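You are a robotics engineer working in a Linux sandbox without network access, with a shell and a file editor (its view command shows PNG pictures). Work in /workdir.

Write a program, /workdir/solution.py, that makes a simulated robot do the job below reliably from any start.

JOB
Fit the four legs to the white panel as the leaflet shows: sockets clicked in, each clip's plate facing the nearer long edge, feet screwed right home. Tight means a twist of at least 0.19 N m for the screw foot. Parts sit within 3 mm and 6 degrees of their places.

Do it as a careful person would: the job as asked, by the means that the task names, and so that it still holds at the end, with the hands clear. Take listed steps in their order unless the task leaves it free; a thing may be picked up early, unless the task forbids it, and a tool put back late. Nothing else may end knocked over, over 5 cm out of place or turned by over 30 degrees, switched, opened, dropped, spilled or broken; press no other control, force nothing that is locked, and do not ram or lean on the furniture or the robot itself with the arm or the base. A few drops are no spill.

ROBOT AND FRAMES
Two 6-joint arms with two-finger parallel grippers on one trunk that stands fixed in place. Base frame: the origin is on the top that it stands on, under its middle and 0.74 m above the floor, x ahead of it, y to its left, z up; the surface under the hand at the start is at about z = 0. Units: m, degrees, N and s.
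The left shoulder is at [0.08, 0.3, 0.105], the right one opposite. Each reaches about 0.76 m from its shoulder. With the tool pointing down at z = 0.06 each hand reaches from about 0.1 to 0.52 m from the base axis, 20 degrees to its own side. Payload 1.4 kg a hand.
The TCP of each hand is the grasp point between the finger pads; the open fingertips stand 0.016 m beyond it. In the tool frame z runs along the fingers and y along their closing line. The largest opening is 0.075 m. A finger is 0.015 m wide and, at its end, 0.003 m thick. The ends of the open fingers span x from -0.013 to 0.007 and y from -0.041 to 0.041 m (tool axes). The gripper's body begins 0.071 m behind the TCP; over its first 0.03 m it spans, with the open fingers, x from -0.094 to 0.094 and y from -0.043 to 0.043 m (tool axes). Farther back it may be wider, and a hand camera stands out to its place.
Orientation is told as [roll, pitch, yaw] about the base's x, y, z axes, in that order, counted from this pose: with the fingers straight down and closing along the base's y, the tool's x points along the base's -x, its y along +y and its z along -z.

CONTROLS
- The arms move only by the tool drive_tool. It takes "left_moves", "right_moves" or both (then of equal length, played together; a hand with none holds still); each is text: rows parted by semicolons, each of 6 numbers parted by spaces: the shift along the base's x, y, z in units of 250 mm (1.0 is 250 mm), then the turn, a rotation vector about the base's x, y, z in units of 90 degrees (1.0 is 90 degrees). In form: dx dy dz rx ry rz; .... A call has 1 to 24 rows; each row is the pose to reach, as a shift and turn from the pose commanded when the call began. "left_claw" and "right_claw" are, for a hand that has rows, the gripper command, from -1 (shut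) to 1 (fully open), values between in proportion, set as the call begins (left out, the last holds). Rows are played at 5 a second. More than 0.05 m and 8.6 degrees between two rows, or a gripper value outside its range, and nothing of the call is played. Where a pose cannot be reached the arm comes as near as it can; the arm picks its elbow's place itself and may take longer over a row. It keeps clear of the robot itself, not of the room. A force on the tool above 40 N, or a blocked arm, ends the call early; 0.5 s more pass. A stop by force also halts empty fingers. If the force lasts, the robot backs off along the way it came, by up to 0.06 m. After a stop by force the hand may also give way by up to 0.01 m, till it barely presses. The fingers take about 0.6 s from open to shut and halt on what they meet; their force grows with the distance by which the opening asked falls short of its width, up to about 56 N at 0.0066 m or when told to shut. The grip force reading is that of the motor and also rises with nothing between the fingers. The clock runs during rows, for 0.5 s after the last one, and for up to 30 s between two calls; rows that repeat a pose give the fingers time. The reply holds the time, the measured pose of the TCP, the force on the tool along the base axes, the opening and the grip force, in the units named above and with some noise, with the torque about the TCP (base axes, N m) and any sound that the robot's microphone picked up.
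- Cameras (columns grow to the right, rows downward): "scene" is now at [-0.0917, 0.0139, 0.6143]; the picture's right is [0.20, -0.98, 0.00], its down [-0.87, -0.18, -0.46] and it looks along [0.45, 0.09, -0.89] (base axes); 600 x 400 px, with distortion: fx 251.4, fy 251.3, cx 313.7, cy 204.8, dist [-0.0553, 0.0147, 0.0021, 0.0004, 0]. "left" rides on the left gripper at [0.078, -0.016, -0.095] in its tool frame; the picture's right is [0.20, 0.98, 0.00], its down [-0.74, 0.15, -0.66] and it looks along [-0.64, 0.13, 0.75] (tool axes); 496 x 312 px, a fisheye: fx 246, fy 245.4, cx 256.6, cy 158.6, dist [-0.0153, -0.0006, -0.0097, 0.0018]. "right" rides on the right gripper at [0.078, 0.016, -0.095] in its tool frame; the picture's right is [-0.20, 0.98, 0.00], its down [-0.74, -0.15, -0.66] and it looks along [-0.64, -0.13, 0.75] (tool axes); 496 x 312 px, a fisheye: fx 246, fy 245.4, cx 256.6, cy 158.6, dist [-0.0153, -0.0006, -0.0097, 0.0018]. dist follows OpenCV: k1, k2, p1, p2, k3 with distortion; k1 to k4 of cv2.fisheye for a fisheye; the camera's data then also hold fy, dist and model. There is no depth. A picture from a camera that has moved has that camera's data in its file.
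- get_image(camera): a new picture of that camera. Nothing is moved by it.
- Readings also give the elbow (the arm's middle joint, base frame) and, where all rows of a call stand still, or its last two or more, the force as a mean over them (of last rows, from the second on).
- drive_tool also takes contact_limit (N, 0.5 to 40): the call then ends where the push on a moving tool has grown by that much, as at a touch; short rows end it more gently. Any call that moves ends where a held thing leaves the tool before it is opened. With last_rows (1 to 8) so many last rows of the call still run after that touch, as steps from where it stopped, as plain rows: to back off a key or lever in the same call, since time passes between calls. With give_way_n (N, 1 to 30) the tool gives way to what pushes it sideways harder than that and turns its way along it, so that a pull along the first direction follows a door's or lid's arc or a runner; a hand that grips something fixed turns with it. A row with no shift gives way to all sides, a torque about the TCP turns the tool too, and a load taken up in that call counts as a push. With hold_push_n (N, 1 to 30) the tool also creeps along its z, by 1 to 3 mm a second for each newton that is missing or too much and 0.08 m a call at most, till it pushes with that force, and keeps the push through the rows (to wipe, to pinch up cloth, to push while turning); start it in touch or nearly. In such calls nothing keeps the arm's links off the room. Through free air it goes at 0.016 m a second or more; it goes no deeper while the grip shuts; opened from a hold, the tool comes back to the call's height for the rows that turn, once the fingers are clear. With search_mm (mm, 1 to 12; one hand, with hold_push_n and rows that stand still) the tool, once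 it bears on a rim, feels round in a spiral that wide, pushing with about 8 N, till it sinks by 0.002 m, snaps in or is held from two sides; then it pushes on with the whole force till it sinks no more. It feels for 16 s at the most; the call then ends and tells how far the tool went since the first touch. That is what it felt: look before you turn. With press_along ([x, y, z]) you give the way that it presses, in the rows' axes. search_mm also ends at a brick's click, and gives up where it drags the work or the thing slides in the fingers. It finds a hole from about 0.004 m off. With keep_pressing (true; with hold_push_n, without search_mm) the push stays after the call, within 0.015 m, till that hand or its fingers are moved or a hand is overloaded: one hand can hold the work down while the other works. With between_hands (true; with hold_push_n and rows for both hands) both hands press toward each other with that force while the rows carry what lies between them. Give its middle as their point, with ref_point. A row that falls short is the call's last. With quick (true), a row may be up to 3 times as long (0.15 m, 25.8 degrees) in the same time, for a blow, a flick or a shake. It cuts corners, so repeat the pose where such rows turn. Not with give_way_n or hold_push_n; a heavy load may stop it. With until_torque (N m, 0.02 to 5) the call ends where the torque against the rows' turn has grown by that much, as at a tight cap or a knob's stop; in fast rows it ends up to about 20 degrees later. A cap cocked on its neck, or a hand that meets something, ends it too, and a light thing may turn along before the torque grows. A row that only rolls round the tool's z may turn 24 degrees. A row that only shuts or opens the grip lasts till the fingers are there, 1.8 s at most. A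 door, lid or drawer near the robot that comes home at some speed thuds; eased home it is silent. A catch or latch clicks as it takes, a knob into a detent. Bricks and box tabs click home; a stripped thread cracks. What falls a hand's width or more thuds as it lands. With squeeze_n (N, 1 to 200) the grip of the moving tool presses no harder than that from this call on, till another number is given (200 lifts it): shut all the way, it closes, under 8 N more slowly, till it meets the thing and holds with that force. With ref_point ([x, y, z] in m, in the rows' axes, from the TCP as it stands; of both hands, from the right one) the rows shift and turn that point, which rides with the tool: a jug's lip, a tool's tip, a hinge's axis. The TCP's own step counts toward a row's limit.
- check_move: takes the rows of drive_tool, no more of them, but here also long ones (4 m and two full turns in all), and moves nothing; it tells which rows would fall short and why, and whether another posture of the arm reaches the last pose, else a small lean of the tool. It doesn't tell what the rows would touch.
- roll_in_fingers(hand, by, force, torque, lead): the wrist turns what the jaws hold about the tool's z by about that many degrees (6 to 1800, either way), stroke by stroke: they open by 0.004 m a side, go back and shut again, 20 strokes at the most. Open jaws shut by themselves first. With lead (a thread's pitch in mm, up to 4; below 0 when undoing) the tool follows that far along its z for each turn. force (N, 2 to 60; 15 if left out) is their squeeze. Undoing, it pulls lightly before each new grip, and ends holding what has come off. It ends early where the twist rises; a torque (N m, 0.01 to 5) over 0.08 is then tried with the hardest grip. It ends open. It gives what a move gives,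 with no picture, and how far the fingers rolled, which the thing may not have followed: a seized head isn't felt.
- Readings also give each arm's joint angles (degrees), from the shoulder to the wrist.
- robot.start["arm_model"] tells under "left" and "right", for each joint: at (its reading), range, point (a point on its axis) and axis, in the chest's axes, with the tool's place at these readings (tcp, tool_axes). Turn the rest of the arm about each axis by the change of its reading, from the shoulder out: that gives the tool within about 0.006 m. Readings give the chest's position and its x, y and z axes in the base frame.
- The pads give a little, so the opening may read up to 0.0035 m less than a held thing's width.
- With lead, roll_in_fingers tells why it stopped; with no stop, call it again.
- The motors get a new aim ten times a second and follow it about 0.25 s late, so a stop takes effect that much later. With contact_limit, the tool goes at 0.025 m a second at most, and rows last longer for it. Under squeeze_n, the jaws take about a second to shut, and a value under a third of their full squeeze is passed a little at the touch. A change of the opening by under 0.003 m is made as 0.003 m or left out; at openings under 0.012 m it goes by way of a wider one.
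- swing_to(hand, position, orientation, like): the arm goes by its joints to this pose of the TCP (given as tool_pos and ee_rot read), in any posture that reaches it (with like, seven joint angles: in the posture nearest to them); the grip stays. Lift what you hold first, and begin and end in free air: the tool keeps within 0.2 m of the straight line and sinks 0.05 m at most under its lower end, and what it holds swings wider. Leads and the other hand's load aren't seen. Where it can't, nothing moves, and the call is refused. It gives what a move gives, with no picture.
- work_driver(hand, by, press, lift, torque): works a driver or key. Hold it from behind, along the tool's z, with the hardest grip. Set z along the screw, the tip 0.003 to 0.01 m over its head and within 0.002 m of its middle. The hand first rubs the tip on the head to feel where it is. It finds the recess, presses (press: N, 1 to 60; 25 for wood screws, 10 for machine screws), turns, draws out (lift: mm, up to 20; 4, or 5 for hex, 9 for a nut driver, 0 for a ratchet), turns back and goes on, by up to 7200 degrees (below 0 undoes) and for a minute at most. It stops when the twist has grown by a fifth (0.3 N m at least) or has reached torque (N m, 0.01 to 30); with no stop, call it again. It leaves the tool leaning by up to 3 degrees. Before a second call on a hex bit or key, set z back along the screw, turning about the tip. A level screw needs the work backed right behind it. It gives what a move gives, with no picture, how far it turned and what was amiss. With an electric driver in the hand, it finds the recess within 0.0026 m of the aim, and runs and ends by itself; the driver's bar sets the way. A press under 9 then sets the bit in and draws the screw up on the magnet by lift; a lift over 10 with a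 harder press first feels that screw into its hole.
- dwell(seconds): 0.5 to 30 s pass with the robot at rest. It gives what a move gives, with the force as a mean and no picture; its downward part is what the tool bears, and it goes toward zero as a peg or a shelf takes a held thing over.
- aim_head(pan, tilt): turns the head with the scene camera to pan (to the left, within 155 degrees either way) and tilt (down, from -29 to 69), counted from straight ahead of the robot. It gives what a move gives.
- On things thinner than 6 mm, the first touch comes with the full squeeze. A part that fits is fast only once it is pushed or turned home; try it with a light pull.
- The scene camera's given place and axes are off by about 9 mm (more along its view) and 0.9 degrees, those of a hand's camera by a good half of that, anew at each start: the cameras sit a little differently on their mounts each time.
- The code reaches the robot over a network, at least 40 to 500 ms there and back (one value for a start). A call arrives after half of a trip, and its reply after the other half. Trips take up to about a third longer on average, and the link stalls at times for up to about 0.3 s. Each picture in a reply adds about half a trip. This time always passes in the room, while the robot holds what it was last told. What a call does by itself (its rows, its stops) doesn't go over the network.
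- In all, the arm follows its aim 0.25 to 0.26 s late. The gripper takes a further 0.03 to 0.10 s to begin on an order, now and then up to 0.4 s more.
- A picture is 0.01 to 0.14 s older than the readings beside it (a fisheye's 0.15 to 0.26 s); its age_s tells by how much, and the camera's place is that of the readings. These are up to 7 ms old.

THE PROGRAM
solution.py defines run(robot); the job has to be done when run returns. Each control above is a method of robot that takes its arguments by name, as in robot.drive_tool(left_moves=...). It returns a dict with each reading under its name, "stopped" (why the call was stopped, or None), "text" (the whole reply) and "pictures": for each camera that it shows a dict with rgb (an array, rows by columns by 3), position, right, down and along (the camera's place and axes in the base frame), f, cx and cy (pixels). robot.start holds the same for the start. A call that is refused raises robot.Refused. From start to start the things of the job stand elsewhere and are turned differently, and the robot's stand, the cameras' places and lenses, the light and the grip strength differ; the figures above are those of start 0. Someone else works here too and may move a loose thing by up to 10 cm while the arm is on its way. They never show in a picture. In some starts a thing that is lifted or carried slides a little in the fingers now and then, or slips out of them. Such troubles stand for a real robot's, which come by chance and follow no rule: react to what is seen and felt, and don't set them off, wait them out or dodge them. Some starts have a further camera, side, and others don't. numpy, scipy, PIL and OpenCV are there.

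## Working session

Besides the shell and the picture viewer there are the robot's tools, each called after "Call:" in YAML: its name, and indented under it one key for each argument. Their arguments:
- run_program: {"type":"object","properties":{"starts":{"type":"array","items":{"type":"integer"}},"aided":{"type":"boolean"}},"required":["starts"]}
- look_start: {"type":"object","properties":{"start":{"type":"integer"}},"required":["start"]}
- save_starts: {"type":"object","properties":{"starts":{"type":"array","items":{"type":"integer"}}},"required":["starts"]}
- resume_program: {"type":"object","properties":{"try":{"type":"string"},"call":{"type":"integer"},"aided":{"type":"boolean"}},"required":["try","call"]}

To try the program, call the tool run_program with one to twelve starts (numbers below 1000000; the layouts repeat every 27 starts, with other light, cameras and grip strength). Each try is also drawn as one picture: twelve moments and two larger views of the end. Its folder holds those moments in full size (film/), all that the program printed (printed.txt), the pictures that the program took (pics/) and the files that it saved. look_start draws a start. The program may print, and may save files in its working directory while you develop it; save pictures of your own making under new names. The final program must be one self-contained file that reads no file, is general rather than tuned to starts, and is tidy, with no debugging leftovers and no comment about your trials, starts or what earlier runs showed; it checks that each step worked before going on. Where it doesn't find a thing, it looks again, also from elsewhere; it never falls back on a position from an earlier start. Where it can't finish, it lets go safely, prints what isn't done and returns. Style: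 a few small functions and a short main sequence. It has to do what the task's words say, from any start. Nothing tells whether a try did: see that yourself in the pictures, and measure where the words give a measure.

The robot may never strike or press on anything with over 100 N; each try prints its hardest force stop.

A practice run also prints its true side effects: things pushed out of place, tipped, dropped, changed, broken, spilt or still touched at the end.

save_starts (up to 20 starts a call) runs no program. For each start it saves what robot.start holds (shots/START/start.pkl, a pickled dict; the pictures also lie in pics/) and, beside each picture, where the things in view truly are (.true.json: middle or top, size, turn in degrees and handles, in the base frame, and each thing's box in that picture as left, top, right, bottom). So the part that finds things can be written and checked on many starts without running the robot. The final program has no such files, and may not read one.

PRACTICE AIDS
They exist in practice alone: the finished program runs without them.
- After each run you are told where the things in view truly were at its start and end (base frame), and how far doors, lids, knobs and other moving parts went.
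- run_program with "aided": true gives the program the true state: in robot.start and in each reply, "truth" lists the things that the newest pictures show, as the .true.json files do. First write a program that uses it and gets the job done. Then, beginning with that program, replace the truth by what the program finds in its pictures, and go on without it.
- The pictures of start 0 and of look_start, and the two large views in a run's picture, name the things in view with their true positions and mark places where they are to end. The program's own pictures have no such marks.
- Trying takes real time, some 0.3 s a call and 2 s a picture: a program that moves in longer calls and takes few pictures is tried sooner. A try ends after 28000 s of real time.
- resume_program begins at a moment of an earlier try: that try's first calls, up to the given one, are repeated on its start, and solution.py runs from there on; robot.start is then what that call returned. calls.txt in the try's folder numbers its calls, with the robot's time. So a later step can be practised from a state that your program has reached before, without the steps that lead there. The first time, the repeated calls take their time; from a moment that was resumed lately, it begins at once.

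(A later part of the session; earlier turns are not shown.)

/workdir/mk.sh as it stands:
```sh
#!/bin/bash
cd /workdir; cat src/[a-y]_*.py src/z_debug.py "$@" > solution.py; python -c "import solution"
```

```bash
cd /workdir; ./mk.sh; wc -l src/*.py solution.py; cat src/m_screw.py
```

```text
   118 src/a_geom.py
    76 src/b_view.py
   162 src/c_arm.py
   102 src/d_room.py
   152 src/e_cal.py
   156 src/f_parts.py
    90 src/g_grasp.py
    92 src/h_survey.py
    88 src/i_bench.py
    62 src/j_plan.py
   136 src/k_carry.py
   127 src/l_fit.py
   128 src/m_screw.py
    66 src/y_main.py
    61 src/z_debug.py
  1616 solution.py
  3232 total
# ---------------------------------------------------------------- screwing a foot home

HOME = 0.0775  # the lower end of a foot that is home, over the panel
THREAD = 1150  # degrees that run a foot down, with some to spare
TIGHT = 0.19 + 0.06  # as the wrist feels it, with its own friction


class Twister:
    """A hand at a leg's foot. The tube stands loose in its socket, and only friction keeps it from turning along:
    pressing down is enough to run the foot in, and for the last twist the tube is also wedged over toward the clip's
    plate. Wedged over the other way, it takes the clip along."""

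    def __init__(self, bench, leg):
        self.hole, self.parts = bench.hole(leg), bench.legs[leg]
        self.angle = self.give = self.yaw = 0
        entry = np.searchsorted(LEANS, np.maximum(LEANS, 15))  # an upright hand cannot rise far near the shoulder
        choices = []
        for arm in bench.arms:
            blocks = bench.blocks(arm, self.parts['foot'])
            entering, turning, *wedging = (grasp_risks(arm, 'foot', self.foot(0, tilt), blocks, lift, 0, push) for
                                           tilt, lift, push in ((0, 0.035, 0), (0, 0, 18), (7, 0, 27), (-6, 0, 10)))
            for half in 3, 4, 5, 6:
                risk = np.max([entering[entry], ndimage.maximum_filter1d(turning, 2 * half + 1, mode='wrap'),
                               *ndimage.maximum_filter1d(wedging, 5, mode='wrap')], 0) + 24 / half
                choices.append((risk.min(), arm, 10 * half, *np.unravel_index(risk.argmin(), risk.shape)))
        risk, self.arm, self.half, lean, spin = min(choices, key=lambda choice: choice[0])
        if risk == np.inf:
            raise Failed('a foot cannot be turned')
        self.grasp = grasps('foot')[lean, spin]
        self.above = shift(z=0.035) @ self.foot(0) @ grasps('foot')[entry[lean], spin]
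        DEBUG('screw leg', leg, 'risk', risk - 240 / self.half, self.arm.side, 'half', self.half, 'lean', LEANS[lean], self.arm.readings_for(self.foot(0) @ self.grasp).round())

    def foot(self, angles, tilt=0):
        """The foot's pose with the tube tipped over its lower edge, toward the clip's plate."""
        edge = turn(z=self.yaw) @ shift(0.016 * np.sign(tilt), 0, SEAT['tube'])
        return self.hole @ edge @ turn(y=tilt) @ inv(edge) @ shift(z=HOME - 0.0015) @ turn(z=angles)

    def go(self, end, push=0, tilt=0, step=0.04):
        """Turns the hand about the leg, pressing on the foot."""
        feet = self.foot(np.linspace(self.angle, end, 2 + int(abs(end - self.angle) / 10))[1:], tilt)
        joints, self.angle = self.arm.readings_for(feet @ self.grasp), end
        force, moment = [[3 * (tilt > 0), 0, -push], [0, max(0.1 * tilt - 0.2, 0), 0]] @ (self.hole @ turn(z=self.yaw))[:3, :3].T
        if not self.arm.follow(joints + self.give + self.arm.lead(joints, place(feet @ shift(z=0.031)), force, moment), step):
            raise Failed('the hand was stopped while it turned a foot')

    def twist(self):
        """The twist that the hand feels about the foot."""
        cap = place(self.arm.tool @ inv(self.grasp) @ shift(z=0.031))
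        return (self.arm.torque + np.cross(place(self.arm.tool) - cap, self.arm.force))[2]

    def stroke(self, angles, push, tilt=0):
        """Grips the foot and turns it through some angles; gives the twist at each after the first."""
        arm, start, end = self.arm, angles[0], angles[-1]
        self.go(start)
        arm.settle(self.foot(start) @ self.grasp, 0.0015, 2)
        arm.grip(0)
        if not holds(arm, 'foot'):
            raise Failed('the fingers missed a foot')
        self.go(start, 0.85 * push if tilt else push, step=0.015)
        if tilt:
            self.give = arm.joints - arm.readings_for(self.foot(start) @ self.grasp)
            self.go(start, push, tilt, 0.005)
        twists = []
        for angle in angles[1:]:
            self.go(angle, push, tilt)
            twists.append(self.twist())
        DEBUG('   stroke', start, end, push, tilt, np.round(twists, 2), arm.force, MM(place(arm.tool) - place(self.foot(end, tilt) @ self.grasp)), LEG(self, True) if tilt else '')
        if tilt:
            self.go(end, 0.9 * push, step=0.01)
        self.give = 0
        self.go(end, 2, step=0.015)
        arm.grip(opening('foot'))
        return twists

    def tighten(self, tilt):
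        """A long stroke to the thread's end and a short one that tries it; gives the twist that the foot stood."""
        if np.mean(self.stroke(np.linspace(22, -22, 5), 25, tilt)[1:]) < 0.15:
            return 0
        return max(self.stroke([6, -3, -7], 27, tilt + 1))

    def find_clip(self):
        """Looks from both sides how far the clip's plate faces askew."""
        views = []
        for angle in sorted([-self.half, self.half], key=lambda angle: abs(angle - self.angle)):
            self.go(angle)
            views.append(self.arm.look())
        pose, score = find_fitted(views, self.parts, 'clip', [0.0015] * 3 + [1, 1, 6], range(-18, 13, 6))
        if score < 0.36:
            pose, score = find_fitted(views, self.parts, 'clip', [0.0015] * 3 + [1, 1, 6], range(-177, 180, 6))
        DEBUG('  clip', score, yaw_of(inv(self.hole) @ pose), MM(place(pose) - place(self.parts['clip'].pose)), LEG(self))
        KEEP('clip', views, Part('clip', pose))
        if score < 0.25:
            raise Failed('a clip is not to be seen on its leg')
        self.yaw = yaw_of(inv(self.hole) @ pose)


def screw_home(bench, leg):
    """Runs a foot down, tightens it, and turns the clip to face the edge."""
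    hand = Twister(bench, leg)
    arm, half = hand.arm, hand.half
    bench.park(but=arm)
    arm.grip(opening('foot'))
    bench.travel(arm, arm.readings_for(hand.above))
    if not arm.slide_to(hand.foot(0) @ hand.grasp):
        raise Failed('the fingers met something at a foot')
    for tilt in 6, 6.5, 7, 7.5:
        if bench.thread_left[leg] is None:
            break
        while bench.thread_left[leg] > 0:
            hand.stroke([half, -half], 18)
            bench.thread_left[leg] -= 2 * half - 7
        twist = hand.tighten(tilt)
        bench.thread_left[leg] = None if twist > TIGHT else 0 if twist else 200
    if bench.thread_left[leg] is not None:
        raise Failed('a foot does not come tight')
    hand.parts['foot'].pose = hand.hole @ shift(z=HOME)
    hand.find_clip()
    for tilt in -5.5, -5.7, -5.9, -6.1, -6.3, -6.5:
        if abs(hand.yaw) > 3:
            hand.stroke(np.clip([0.5 * hand.yaw, -0.5 * hand.yaw], -20, 20), 10, tilt)
            hand.find_clip()
    hand.go(0)
    arm.slide_to(hand.above)
    if abs(hand.yaw) > 5:
        raise Failed('a clip stays askew')
    bench.finished.append(leg)
```

```bash
cd /workdir; cat src/c_arm.py src/d_room.py
```

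```text
# ---------------------------------------------------------------- the arms

OPEN = 0.075
FINGER = [(0.016, -0.001, 0.003), (0, -0.015, 0.005), (-0.02, -0.035, 0.011), (-0.04, -0.06, 0.018),
          (-0.055, -0.095, 0.026), (-0.085, -0.095, 0.028)]  # cross sections: z, back edge, thickness
STIFFNESS = np.array([80, 80, 80, 10, 10, 10])  # N m per radian
FRICTION = np.array([0.2, 0.35, 0.5, 0.3, 0.3, 0.3])  # how far each joint trails its aim
BACKLASH = np.array([0.14, 0.01, 0.01, 0.02, 0.05, 0.05])  # play that the readings do not show
SMALL_TURNS = turn(*np.transpose(sorted(lattice(*[np.arange(-7.5, 8, 1.5)] * 3), key=norm)))


def box(xs, ys, zs):
    return lattice(xs, ys, zs)


def hand_blocks(width):
    """The fingers and their slide as convex blocks in the tool's frame."""
    blocks = [box([-0.095, 0.007], [-0.045, 0.045], [-0.085, -0.07])]
    for side in (-1, 1):
        cuts = [box([back, 0.007], side * (width / 2 + np.array([0, thick])), [z]) for z, back, thick in FINGER]
        blocks += [np.vstack(pair) for pair in zip(cuts, cuts[1:])]
    return blocks


def gravity_load(joints):
    """The torque that the arm's own weight puts on each joint."""
    shoulder, elbow, wrist = np.moveaxis(np.sin(np.radians(np.cumsum(joints[..., 1:4], -1) - [0, 14, 0])), -1, 0)
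    loads = np.cumsum([1.6 * wrist, 5.1 * elbow, 8.4 * shoulder], 0)[::-1]
    return np.stack([0 * wrist, *loads, 0 * wrist, 0 * wrist], -1)


class Arm:
    """One arm. Its poses are true ones: the readings corrected by the calibration."""

    def __init__(self, robot, side):
        self.robot, self.side, self.sign = robot, side, np.sign(SHOULDERS[side][1])
        self.offsets, self.sag, self.play = np.zeros((3, 6))
        self.joints = self.held = None
        self.base, self.clicks, self.adrift = np.eye(4), 0, False
        self.read(robot.start)
        self.aim = self.joints
        self.mount = self.given_mount = inv(tool_at(side, self.joints)) @ given_pose(robot.start['pictures'][side])

    def read(self, reply):
        reading = shift(*reply[self.side + '_tool_pos'])
        reading[:3, :3] = Rotation.from_euler('xyz', reply[self.side + '_ee_rot'], degrees=True).as_matrix()
        joints = joints_for(self.side, reading @ FINGERS_DOWN)
        if self.joints is not None:
            self.play = np.clip(self.play + joints - self.joints, -BACKLASH, BACKLASH)
        self.joints, self.reply = joints, reply
        self.width = reply[self.side + '_grip_width']
        self.force, self.torque = (np.array(reply[self.side + name]) for name in ('_wrist_force', '_torque'))
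        heard = ' '.join(line for line in reply['text'].splitlines() if line.startswith('heard'))
        self.clicks += ('snap' in heard) - ('pop' in heard)
        return reply

    def links(self, joints):
        return [self.base @ link for link in link_poses(self.side, joints + self.offsets + self.sag * gravity_load(joints))]

    def true_tool(self, joints):
        return self.links(joints)[-1]

    @property
    def tool(self):
        return self.true_tool(self.joints - self.play)

    def readings_for(self, tool):
        joints = joints_for(self.side, inv(self.base) @ tool) - self.offsets
        return joints - self.sag * gravity_load(joints - self.sag * gravity_load(joints))

    def drive(self, aims, width=None, **options):
        """One call through the given joint aims; tells whether it got to the end."""
        start, poses = tool_at(self.side, self.aim), tool_at(self.side, np.array(aims))
        rows = np.hstack([(place(poses) - place(start)) / 0.25, turn_between(start, poses) / 90])
        options[self.side + '_moves'] = '; '.join(' '.join('%.6f' % value for value in row) for row in rows)
        if width is not None:
            options[self.side + '_claw'] = float(np.clip(2 * width / OPEN - 1, -1, 1))
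        self.aim = aims[-1]
        reply = self.read(self.robot.drive_tool(**options))
        TRACE(self, len(aims))
        short = bool(reply['stopped']) or 'out of reach' in reply['text']
        if short or self.adrift:
            self.anchor()
        return not short

    def anchor(self):
        """After a stop the robot's aim is unknown, until a swing to where the arm stands sets it anew."""
        position, orientation, like = (list(self.reply[self.side + name]) for name in ('_tool_pos', '_ee_rot', '_joint angles'))
        try:
            self.adrift = bool(self.read(self.robot.swing_to(hand=self.side, position=position, orientation=orientation, like=like))['stopped'])
        except self.robot.Refused as trouble:
            DEBUG('!! anchor refused', trouble)
            self.adrift = True
        self.aim = self.joints

    def follow(self, path, step=0.04):
        """Goes through a list of joint angles; tells whether it got to the end."""
        if joint_room(np.array(path)).min() < -6:
            raise Failed('a pose is out of the %s arm\'s reach' % self.side)
        corners = np.vstack([self.aim, np.clip(path, *JOINT_RANGE)])
        fine = np.vstack([np.linspace(a, b, 40) for a, b in zip(corners, corners[1:])])
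        poses = tool_at(self.side, fine)
        steps = np.maximum(norm(np.diff(place(poses), axis=0)) / step, norm(turn_between(poses[:-1], poses[1:])) / 7)
        way = np.r_[0, np.cumsum(steps)]
        marks = np.linspace(0, way[-1], int(way[-1]) + 2)[1:]
        aims = np.transpose([np.interp(marks, way, column) for column in fine.T])
        return all(self.drive(aims[first:first + 24]) for first in range(0, len(aims), 24))

    def step_to(self, tool):
        """A short move that allows for the joints' friction. At the end of a joint's range the tool leans a little."""
        goals = self.readings_for(tool @ SMALL_TURNS)
        error = goals[(joint_room(goals) > 1).argmax()] - (self.joints - self.play)
        way = np.sign(error) * (abs(error) > 0.06)
        return self.follow([self.aim + way * (abs(error) + np.maximum(0, 0.6 * FRICTION - way * (self.aim - self.joints)))])

    def slide_to(self, tool, step=0.012):
        """Goes straight to a pose, step by step; tells whether nothing held it up."""
        start, way, turned = self.tool, place(tool) - place(self.tool), turn_between(self.tool, tool)
        for part in np.linspace(0, 1, 2 + int(max(norm(way) / step, norm(turned) / 4)))[1:]:
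            pose = turn(*part * turned) @ start
            pose[:3, 3] = place(start) + part * way
            stepped = self.step_to(pose)
            lag, push = np.array([place(pose) - place(self.tool), -self.force]) @ way / (norm(way) + 1e-9)
            if not stepped or lag > (0.0015 if push > 18 else 0.004 + step / 5):
                return False
        return True

    def settle(self, tool, within=0.0007, tries=6):
        for _ in range(tries):
            if norm(place(self.tool) - place(tool)) < within and norm(turn_between(self.tool, tool)) < 1:
                break
            self.step_to(tool)

    def lead(self, joints, point, force, moment=0):
        """How far the aims must lead the joints for a force at a point, and a moment."""
        links = self.links(joints)
        pivots = [SHOULDERS[self.side]] + [place(link) for link in links]
        return np.degrees(np.stack([(link[..., :3, axis] * (np.cross(point - pivot, force) + moment)).sum(-1)
                                    for link, pivot, axis in zip(links, pivots, (2, 1, 1, 1, 0, 2))], -1) / STIFFNESS)

    def push(self, force):
        """Presses the held part down from where it stands."""
        return self.follow([self.joints + self.lead(self.joints, place(self.tool @ self.held.pose), [0, 0, -force])], 0.008)

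    def grip(self, width, squeeze=200):
        self.drive([self.aim], width, squeeze_n=squeeze)

    def hide_in(self, view):
        for block in hand_blocks(self.width):
            view.hide(apply(self.tool, block))

    def look(self, whole=False):
        """A view from the hand's camera; the fingers are ruled out unless the whole is asked for."""
        self.drive([self.aim])
        view = View(self.robot.get_image(camera=self.side)['pictures'][self.side], self.tool @ self.mount)
        view.joints = self.joints - self.play
        view.tool, view.width = self.tool, self.width  # DEBUG
        if not whole:
            self.hide_in(view)
        return view


# ---------------------------------------------------------------- keeping clear of things

def block(x, y, top, half_x=0., half_y=0., radius=0., yaw=0.):
    """An obstacle: an upright box with rounded corners that stands on the table."""
    return [x, y, top, half_x, half_y, radius, np.radians(yaw)]


def gaps(points, blocks):
    """The distance from each point to the nearest obstacle; below 0 inside."""
    x, y, z = np.moveaxis(np.asarray(points, np.float32), -1, 0)
    nearest = z
    for x0, y0, top, half_x, half_y, radius, yaw in np.array(blocks, np.float32):
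        a = abs((x - x0) * np.cos(yaw) + (y - y0) * np.sin(yaw)) - half_x
        b = abs((y - y0) * np.cos(yaw) - (x - x0) * np.sin(yaw)) - half_y
        aside, above = np.sqrt(a.clip(0) ** 2 + b.clip(0) ** 2) - radius, z - top
        nearest = np.minimum(nearest, np.sqrt(aside.clip(0) ** 2 + above.clip(0) ** 2)
                             + np.maximum(aside, above).clip(None, 0))
    return nearest


def balls(start, end, radius, count):
    return np.c_[np.linspace(start, end, count), np.full(count, radius)]


def finger_balls(width):
    """The fingers as balls (x, y, z, radius) in the tool's frame."""
    rows = []
    for side in (-1, 1):
        for z, back, thick in FINGER[:5]:
            y, count = side * (width + thick) / 2, 2 + int((0.007 - back) / 0.02)
            rows.append(balls([0.007 - thick / 2, y, z], [back + thick / 2, y, z], thick / 2, count))
    return np.vstack(rows)


def body_balls(side):
    """The rest of the hand, with its camera."""
    camera = [0.08, -0.016 * np.sign(SHOULDERS[side][1]), -0.1]
    return np.vstack([balls([x, -0.032, -0.084], [x, 0.032, -0.084], 0.014, 4) for x in (-0.005, -0.03, -0.058, -0.083)]
                     + [balls([-0.044, 0, -0.11], [-0.044, 0, -0.2], 0.036, 4),
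                        balls([0.01, 0, -0.107], camera, 0.01, 4), balls(camera, camera, 0.022, 1)])


ARM_BALLS = {1: balls([0, 0, -0.1], [0, 0, 0], 0.05, 2), 2: balls([0, 0, -0.2], [0, 0, 0], 0.04, 5),
             3: balls([0, 0, 0], [-0.06, 0, 0], 0.038, 3)}  # by link
STANDS = [block(0, 0, 0.7, radius=0.045)] + [block(x, y, top, *size) for x, y, _ in SHOULDERS.values()
                                             for top, size in ((0.14, (0.015, 0.01, 0.035)), (0.02, (0.036, 0.1)))]
RACK_TOP = 0.026
RACKS = block(0.3, 0.1, RACK_TOP + 0.001, 1, 1)  # they look like the table, so they are taken to be everywhere


def ball_gaps(poses, shape, blocks):
    return (gaps(apply(poses, shape[:, :3]), blocks) - shape[:, 3]).min(-1)


def self_gap(arm, joints, width):
    """How far the hand stays from where the robot would stop it, to keep it off its own body."""
    links, (x, y, _) = link_poses(arm.side, joints), SHOULDERS[arm.side]
    finger = np.array([[0, 0.002, 0.004, 0.061], [-0.009, 0.006, -0.058, 0.077], [-0.074, 0.006, -0.063, 0.078]])
    finger[:, 1] += width / 2
    hand = np.vstack([finger, finger * [1, -1, 1, 1], [0.087, -0.018 * arm.sign, -0.112, 0.069],
                      [-0.045, 0, -0.188, 0.089], [-0.031, 0, -0.067, 0.103]])
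    points = apply(links[-1], hand[:, :3])
    upper_arm = np.moveaxis(apply(links[1], [[0, 0, -0.264], [-0.036, 0, 0]])[..., None, :], -3, 0)
    stand, pole = np.array([[[x, y - 0.072, 0.035], [x, y + 0.072, 0.035]], [[0.02, 0, 0], [-0.17, 0, 0.5]]])
    nearest = np.inf
    for (start, end), slack in (upper_arm, 0), (stand, 0.006), (pole, 0):
        part = (((points - start) * (end - start)).sum(-1) / norm(end - start) ** 2).clip(0, 1)
        nearest = np.minimum(nearest, norm(points - start - part[..., None] * (end - start)) + slack)
    return (nearest - hand[:, 3]).min(-1)


def clearance(arm, joints, blocks, width=OPEN, load=None):
    """How far the arm, and the balls of its load, stay from the obstacles."""
    links = arm.links(joints)
    fingers = np.vstack([finger_balls(width)] + ([] if load is None else [load]))
    return np.min([self_gap(arm, joints, width), ball_gaps(links[-1], fingers, blocks + STANDS),
                   ball_gaps(links[-1], body_balls(arm.side), blocks + STANDS + [RACKS])]
                  + [ball_gaps(links[k], link, blocks + STANDS[:1]) for k, link in ARM_BALLS.items()], 0)


def plan_way(arm, goal, blocks, load=None):
    """Joint angles that lead to the goal through free air, by up to three random points between."""
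    start, random = arm.joints, np.random.default_rng(0)
    parts = np.linspace(0, 1, 17)[:, None]
    ends = clearance(arm, np.array([start, goal]), blocks, arm.width, load)
    for vias, count in (0, 1), (1, 150), (2, 300), (2, 600), (3, 600):
        between = np.linspace(start, goal, vias + 2)[1:-1] if vias != 2 else np.array([start, goal])
        lifts = random.normal([0, -8, 15, -25, 0, 0], [10, 12, 15, 15, 12, 12], (count, vias, 6))
        between = np.clip(between + lifts * random.uniform(0.3, 1.5, (count, vias, 1)), *(JOINT_RANGE + [[4], [-4]]))
        ways = np.concatenate([np.tile(start, (count, 1, 1)), between, np.tile(goal, (count, 1, 1))], 1)
        ways = ways[np.argsort((abs(np.diff(ways, axis=1)) @ [2, 2, 2, 1, 1, 0.5]).sum(1))]
        for group in np.array_split(ways, count // 25 + 1):
            steps = (group[:, :-1, None] * (1 - parts) + group[:, 1:, None] * parts).reshape(len(group), -1, 6)
            tips = place(tool_at(arm.side, steps))
            wanted = np.min([np.full(tips.shape[:2], 0.025), ends[0] - 0.002 + 0.2 * norm(tips - tips[:, :1]),
                             ends[1] - 0.002 + 0.2 * norm(tips - tips[:, -1:])], 0)
            free = (clearance(arm, steps, blocks, arm.width, load) >= wanted).all(1)
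            if free.any():
                return group[free.argmax(), 1:]
    raise Failed('no free way for the %s arm' % arm.side)
```

```bash
cd /workdir; cat src/a_geom.py src/b_view.py src/e_cal.py
```

```text
"""Fits four legs (socket, tube, plinth clip and screw foot) to the white panel."""
import contextlib
import copy

import cv2
import numpy as np
from scipy import ndimage
from scipy.optimize import linear_sum_assignment
from scipy.spatial.transform import Rotation


class Failed(Exception):
    """A step that could not be done."""


# ---------------------------------------------------------------- poses (4 x 4, metres and degrees)

def shift(x=0., y=0., z=0.):
    """The pose that shifts; arrays give a stack of poses."""
    pose = np.tile(np.eye(4), np.broadcast(x, y, z).shape + (1, 1))
    pose[..., 0, 3], pose[..., 1, 3], pose[..., 2, 3] = x, y, z
    return pose


def turn(x=0., y=0., z=0.):
    """The pose that turns by a rotation vector; arrays give a stack of poses."""
    vector = np.stack(np.broadcast_arrays(x, y, z), -1)
    pose = np.tile(np.eye(4), vector.shape[:-1] + (1, 1))
    matrices = Rotation.from_rotvec(vector.reshape(-1, 3), degrees=True).as_matrix()
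    pose[..., :3, :3] = matrices.reshape(vector.shape[:-1] + (3, 3))
    return pose


def place(pose):
    return pose[..., :3, 3]


def apply(pose, points):
    return np.asarray(points) @ pose[..., :3, :3].swapaxes(-1, -2) + pose[..., None, :3, 3]


def turn_between(a, b):
    """The rotation vector, in the base's axes, that leads from pose a to pose b."""
    return Rotation.from_matrix(b[..., :3, :3] @ a[..., :3, :3].swapaxes(-1, -2)).as_rotvec(degrees=True)


def yaw_of(pose):
    return np.degrees(np.arctan2(pose[..., 1, 0], pose[..., 0, 0]))


def norm(vectors):
    return np.linalg.norm(vectors, axis=-1)


def circle(radius, z=0., count=24, start=0, end=360):
    angles = np.radians(np.linspace(start, end, count, endpoint=False))
    return np.stack(np.broadcast_arrays(radius * np.cos(angles), radius * np.sin(angles), z), -1)


def lattice(*axes):
    return np.stack(np.meshgrid(*axes, indexing='ij'), -1).reshape(-1, len(axes))


def solve(residuals, x, rounds=4):
    """Gauss-Newton that discounts outliers. Unknowns and residuals are in units of their expected size."""
    for _ in range(rounds):
        r = residuals(x)
        slopes = np.array([(residuals(x + step) - r) / 1e-3 for step in 1e-3 * np.eye(len(x))])
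        weighted = slopes / (1 + (r / 2) ** 2)
        x = x - np.linalg.solve(weighted @ slopes.T + np.eye(len(x)), weighted @ r + x)
    return x


inv = np.linalg.inv

# ---------------------------------------------------------------- the arms' geometry

FINGERS_DOWN = turn(y=180)
SHOULDERS = {'left': np.array([0.06, 0.3, 0.105]), 'right': np.array([0.06, -0.3, 0.105])}
JOINT_RANGE = np.array([[-146, -88, 2, -88, -88, -118], [146, 118, 175, 88, 88, 118]])
LINKS = [shift(x=0.02), shift(z=0.264), shift(-0.06, 0, 0.245), shift(z=0.074), shift(), shift(0.044, 0, 0.1663)]


def link_poses(side, joints):
    """The poses at the ends of the six links; the last is the tool's."""
    pose, poses = shift(*SHOULDERS[side]), []
    for angle, axis, link in zip(np.moveaxis(joints, -1, 0), 'zyyyxz', LINKS):
        pose = pose @ turn(**{axis: angle}) @ link
        poses.append(pose)
    return poses


def tool_at(side, joints):
    return link_poses(side, joints)[-1]


def joints_for(side, tool):
    """The joint angles for a pose of the tool, or nan where the arm is too short."""
    x, y, z = np.moveaxis(place(tool @ inv(LINKS[-1])) - SHOULDERS[side], -1, 0)
    swing = np.degrees(np.arctan2(y, x))
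    wrist = (turn(z=-swing) @ tool)[..., :3, :3]
    pitch = np.arctan2(wrist[..., 0, 2], wrist[..., 2, 2]) % (2 * np.pi)
    x, z = np.hypot(x, y) - 0.02 - 0.074 * np.sin(pitch), z - 0.074 * np.cos(pitch)
    upper, lower = 0.264, np.hypot(0.06, 0.245)
    cosine = (x * x + z * z - upper ** 2 - lower ** 2) / (2 * upper * lower)
    bend = np.arccos(np.where(abs(cosine) <= 1, cosine, np.nan))
    shoulder = np.arctan2(x, z) - np.arctan2(lower * np.sin(bend), upper + lower * np.cos(bend))
    elbow = bend + np.arctan2(0.06, 0.245)
    return np.degrees(np.stack([np.radians(swing), shoulder, elbow, pitch - shoulder - elbow,
                                -np.arcsin(wrist[..., 1, 2].clip(-1, 1)),
                                np.arctan2(wrist[..., 1, 0], wrist[..., 1, 1])], -1))


def joint_room(joints):
    """Degrees left to the nearest end of a joint's range."""
    return np.nan_to_num(np.minimum(joints - JOINT_RANGE[0], JOINT_RANGE[1] - joints).min(-1), nan=-99)


# ---------------------------------------------------------------- pictures

RED, BLUE = 0, 2


def sample(image, pixels):
    return ndimage.map_coordinates(image, [pixels[..., 1], pixels[..., 0]], order=1, mode='nearest')


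def given_pose(picture):
    pose = shift(*picture['position'])
    pose[:3, :3] = np.transpose([picture['right'], picture['down'], picture['along']])
    return pose


class View:
    """A picture with its lens, its pose and a map of the pixels that show the room."""

    def __init__(self, picture, pose):
        self.lens, self.pose = picture, pose
        self.mingled = ()  # the kinds of part that are not seen against wood
        self.rgb = cv2.GaussianBlur(picture['rgb'].astype(np.float32), (0, 0), 0.7)
        rows, columns = np.indices(self.rgb.shape[:2])
        self.free = np.zeros(rows.shape, np.uint8)
        self.free[3:-3, 3:-3] = 1
        if picture['model'] == 'fisheye':
            self.free[np.hypot(columns - picture['cx'], rows - picture['cy']) > 1.03 * picture['f']] = 0

    def project(self, points, pose=None):
        x, y, z = np.moveaxis(apply(inv(self.pose if pose is None else pose), points), -1, 0)
        k, radius = self.lens['dist'], np.hypot(x, y) + 1e-9
        if self.lens['model'] == 'fisheye':
            angle = np.minimum(np.arctan2(radius, z), 1.4)
            scale = angle * np.polyval([k[3], k[2], k[1], k[0], 1], angle ** 2) / radius
            x, y = x * scale, y * scale
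        else:
            z = np.maximum(z, radius / 5)
            x, y, r2 = x / z, y / z, (radius / z) ** 2
            scale = np.polyval([k[4], k[1], k[0], 1], r2) + 2 * (k[2] * y + k[3] * x)
            x, y = x * scale + k[3] * r2, y * scale + k[2] * r2
        return np.stack([self.lens['cx'] + self.lens['f'] * x, self.lens['cy'] + self.lens['fy'] * y], -1)

    def shows(self, pixels):
        return sample(self.free, pixels) > 0

    def hide(self, points, margin=3):
        """Rules out the pixels of a convex body."""
        hull = cv2.convexHull(np.int32(self.project(points).round()))
        cv2.fillConvexPoly(self.free, hull, 0)
        cv2.polylines(self.free, [hull], True, 0, 2 * margin)

    def rise(self, dark, light, channel):
        """The rise in brightness from some pixels to others, and their mean brightness."""
        if channel is None:
            (red, _), (blue, level) = self.rise(dark, light, RED), self.rise(dark, light, BLUE)
            return np.hypot(red, blue), level
        dark, light = sample(self.rgb[..., channel], dark), sample(self.rgb[..., channel], light)
        return light - dark, (light + dark) / 2

    def edges(self, points, outwards, along, reach, channel):
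        """Seeks a rise in a channel (None: any change) across an outline: gives pixels, normals and rises."""
        pixels = self.project(points)
        tangents = self.project(points + 1e-4 * along) - pixels
        normals = tangents[:, ::-1] * [1, -1] / (norm(tangents)[:, None] + 1e-12)
        normals *= np.sign(((self.project(points + 1e-4 * outwards) - pixels) * normals).sum(1))[:, None]
        steps = np.arange(-reach - 1, reach + 1.1, 0.5)
        across = pixels[:, None] + steps[:, None] * normals[:, None]
        rises = self.rise(across[:, :-2], across[:, 2:], channel)[0]
        best = rises[:, 1:-1].argmax(1) + 1
        before, peak, after = (rises[np.arange(len(best)), best + k] for k in (-1, 0, 1))
        offsets = steps[best + 1] + 0.25 * np.clip((before - after) / (before - 2 * peak + after - 1e-6), -2, 2)
        found = pixels + offsets[:, None] * normals
        sure = self.shows(pixels) & self.shows(found) & (peak >= np.maximum(before, after))
        return found, normals, peak * sure


# ---------------------------------------------------------------- the panel, and calibration on it

PANEL_TOP, PANEL_HALF = 0.018, (0.12, 0.15)
HOLES = np.array([[0.07, -0.1, 0], [0.07, 0.1, 0], [-0.07, -0.1, 0], [-0.07, 0.1, 0]])
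HOLE_RADIUS = 0.0073
CELL = 0.004
MAP = lattice(np.arange(-0.12, 0.72, CELL), np.arange(-0.68, 0.96, CELL)).reshape(210, -1, 2)


def map_points(z):
    return np.dstack([MAP, np.full(MAP.shape[:2], z)]).reshape(-1, 3)


def from_above(view, z):
    """The view's colours on a level map at height z, and the cells that it shows."""
    pixels = view.project(map_points(z)).reshape(MAP.shape).astype(np.float32)
    return cv2.remap(view.rgb, pixels, None, cv2.INTER_LINEAR), view.shows(pixels)


def head_view(robot, pan, tilt):
    robot.aim_head(pan=pan, tilt=tilt)
    picture = robot.get_image(camera='scene')['pictures']['scene']
    return View(picture, given_pose(picture))


def find_panel(view):
    """The rough pose of the white oblong with wood around it, or None."""
    rgb, seen = from_above(view, PANEL_TOP)
    blue = rgb[..., BLUE] / (rgb[..., RED] + 1)
    wood = np.median(blue[seen & (MAP[..., 0] > 0) & (MAP[..., 0] < 0.45) & (abs(MAP[..., 1]) < 0.5)])
    white = np.float32(seen & (blue > 1.35 * wood) & (rgb[..., RED] > 0.6 * np.median(rgb[seen][:, RED])))
    cells = np.c_[lattice(*[np.arange(-50, 51) * CELL] * 2), np.zeros(101 ** 2)]
    fits = []
    for yaw in range(-20, 21, 2):
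        beyond = (abs(apply(turn(z=-yaw), cells)[:, :2]) - PANEL_HALF).max(1).reshape(101, 101)
        inside, around = (beyond < 0) & (beyond > -0.03), (beyond > 0) & (beyond < 0.025)
        score = cv2.filter2D(white, -1, inside / inside.sum() - around / around.sum(), borderType=cv2.BORDER_CONSTANT)
        fits.append((score.max(), yaw, *MAP.reshape(-1, 2)[score.argmax()]))
    score, yaw, x, y = max(fits)
    return shift(x, y, PANEL_TOP) @ turn(z=yaw) if score > 0.5 else None


def panel_outline(panel, eye):
    """Points on the holes' rims and the panel's edges, with the ways to the white side and along them."""
    rim = circle(1, count=16)
    points, inwards = [hole + HOLE_RADIUS * rim for hole in HOLES], [rim] * 4
    for axis, sign in (0, 1), (0, -1), (1, 1), (1, -1):
        out, along = sign * np.eye(3)[axis], np.eye(3)[1 - axis]
        steps = np.linspace(0.03, PANEL_HALF[1 - axis] - 0.01, 10)
        if axis == 1 or (place(inv(panel) @ eye) - PANEL_HALF[axis] * out) @ out < 0:  # the long sides are white too
            points.append(PANEL_HALF[axis] * out + np.r_[steps, -steps][:, None] * along)
            inwards.append(np.tile(-out, (20, 1)))
    return np.vstack(points), np.vstack(inwards), np.cross(np.vstack(inwards), [0, 0, 1])


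def panel_edges(view, panel, reach):
    """Measures the panel's outline: points in its frame, the pixels where they show and the normals there."""
    points, inwards, along = panel_outline(panel, view.pose)
    rotation = panel[:3, :3].T
    found, normals, rise = view.edges(apply(panel, points), inwards @ rotation, along @ rotation, reach, BLUE)
    return points[rise > 8], found[rise > 8], normals[rise > 8]


def panel_holes(view, panel, reach):
    """As panel_edges, for the holes' middles alone, which can be told from much farther off."""
    blue = view.rgb[..., BLUE]
    around = cv2.morphologyEx(blue, cv2.MORPH_CLOSE, cv2.getStructuringElement(cv2.MORPH_ELLIPSE, (29, 29)))
    _, labels, stats, middles = cv2.connectedComponentsWithStats(np.uint8(blue < 0.72 * around))
    spots = [np.full(2, -999.)]
    for k, (_, _, width, height, area) in enumerate(stats):
        if 12 < area < 600 and area > 0.55 * width * height:
            ring = sample(blue, middles[k] + circle(max(width, height) / 2 + 4)[:, :2])
            if ring.std() < 0.08 * ring.mean() and ring.mean() > np.percentile(blue, 60):
                spots.append(middles[k])
    spots, expected = np.array(spots), view.project(apply(panel, HOLES))
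    slides = (spots[:, None] - expected).reshape(-1, 2)
    misses = norm(expected[:, None] + slides[:, None, None] - spots)
    best = np.argmin(misses.min(2).clip(0, 15).sum(1) + 10 * (norm(slides) / reach) ** 2)
    met = misses[best].min(1) < 15
    met &= met.sum() >= 3
    found = spots[misses[best].argmin(1)[met]]
    return np.repeat(HOLES[met], 2, 0), np.repeat(found, 2, 0), np.tile(np.eye(2), (met.sum(), 1))


def fingertips(arm, views):
    """The tips of the open fingers in the tool's frame, and their pixels: what stays dark in all views."""
    tips = np.array([[0.005, side * (OPEN / 2 + 0.0014), 0.015] for side in (-1, 1)])
    still, pixels = np.percentile([view.rgb[..., RED] for view in views], 70, axis=0).astype(np.float32), []
    for corner in np.int32(views[0].project(tips, arm.given_mount)) - [45, 30]:
        patch = cv2.resize(still[corner[1]:corner[1] + 80, corner[0]:corner[0] + 90], None, fx=4, fy=4)
        labels = ndimage.label(patch < (np.percentile(patch[-20:], 10) + np.percentile(patch[:160], 60)) / 2)[0]
        rows, columns = np.nonzero(labels == np.bincount(labels[-1])[1:].argmax() + 1)
        pixels.append(corner + np.array([columns[rows < rows.min() + 8].mean(), rows.min() - 0.5]) / 4 - 0.375)
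    return tips, np.array(pixels)


def calibration_postures(arm, panel, blocks, lens, random, count=9):
    """Postures, as unlike as may be, from which the hand's camera sees all four holes."""
    bearing = np.degrees(np.arctan2(*(place(panel) - SHOULDERS[arm.side])[1::-1]))
    joints = random.uniform([bearing - 60, -35, 30, 30, -40, -105], [bearing + 60, 50, 130, 84, 40, 105], (40000, 6))
    joints = joints[gravity_load(joints)[:, 1] > 1]  # with less load, the shoulder falls through its play
    cameras = tool_at(arm.side, joints) @ arm.given_mount
    pixels = lens.project(apply(panel, HOLES), cameras)
    roomy = ndimage.distance_transform_edt(lens.free) > 12
    good = sample(np.uint8(roomy), pixels).all(1) & (place(cameras)[:, 2] < 0.3)
    good &= norm(place(cameras) - place(panel)) < 0.42
    joints = joints[good]
    joints = joints[clearance(arm, joints, blocks) > 0.03]
    if len(joints) < count:
        raise Failed('the %s hand has no view of the panel' % arm.side)
    chosen = [np.argmin(norm(joints - arm.joints))]
    while len(chosen) < count:
        chosen.append(norm((joints[:, None] - joints[chosen]) / joints.std(0)).min(1).argmax())
    return sorted(joints[chosen], key=lambda q: q[5])


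def calibrate(views, rough):
    """Fits each arm's joint offsets, sag and camera mount to its views of the panel; gives the panel's pose,
    or None where the views do not agree."""
    tips = {arm: fingertips(arm, views[arm]) for arm in views}

    def adopt(x):
        for arm, own in zip(views, x[3:].reshape(-1, 20)):
            arm.offsets = own[:6] * [1.5, 0.7, 1, 2, 2, 3.5]
            arm.sag = np.r_[0, [0.03, 0.09, 0.15] + own[6:9] * [0.03, 0.06, 0.12], 0, 0]
            arm.mount = arm.given_mount @ shift(*own[9:12] * 0.004) @ turn(*own[12:15] * 0.5)
            stand = shift(*SHOULDERS[arm.side])
            arm.base = stand @ shift(*own[15:18] * 0.003) @ turn(*own[18:] * 0.5 - [0, 0.5]) @ inv(stand)
            for view, tool in zip(views[arm], arm.true_tool(np.array([view.joints for view in views[arm]]))):
                view.pose = tool @ arm.mount
        return shift(*x[:2] * 0.01) @ rough @ turn(z=x[2] * 2)

    def residuals(x):
        panel = adopt(x)
        misses = [((view.project(apply(panel, points)) - found) * normals).sum(1) / noise for view, points, found, normals in marks]
        for arm, (points, found) in tips.items():
            misses += [(views[arm][0].project(points, arm.mount) - found).ravel() / 2] * 40
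        return np.concatenate(misses)

    x = np.zeros(3 + 20 * len(views))
    for measure, reach, noise in (panel_holes, 40, 8), (panel_holes, 15, 2), (panel_edges, 4, 1), (panel_edges, 2, 1):
        panel = adopt(x)
        marks = [(view, *measure(view, panel, reach)) for arm in views for view in views[arm]]
        x = solve(residuals, x)
    misses = abs(residuals(x))
    DUMP('cal', dict(rough=rough, mounts=[arm.given_mount for arm in views], views=[[slim(v) for v in views[arm]] for arm in views]))  # DEBUG
    DEBUG('cal', np.median(misses) * noise, len(misses), place(adopt(x)), x[2] * 2, x[3:].reshape(-1, 20).round(1), misses[-164:-156] * 2)
    agreed = np.median(misses) < 1 and len(misses) > 50 * len(marks)
    panel = adopt(x * agreed)
    return panel if agreed else None
```

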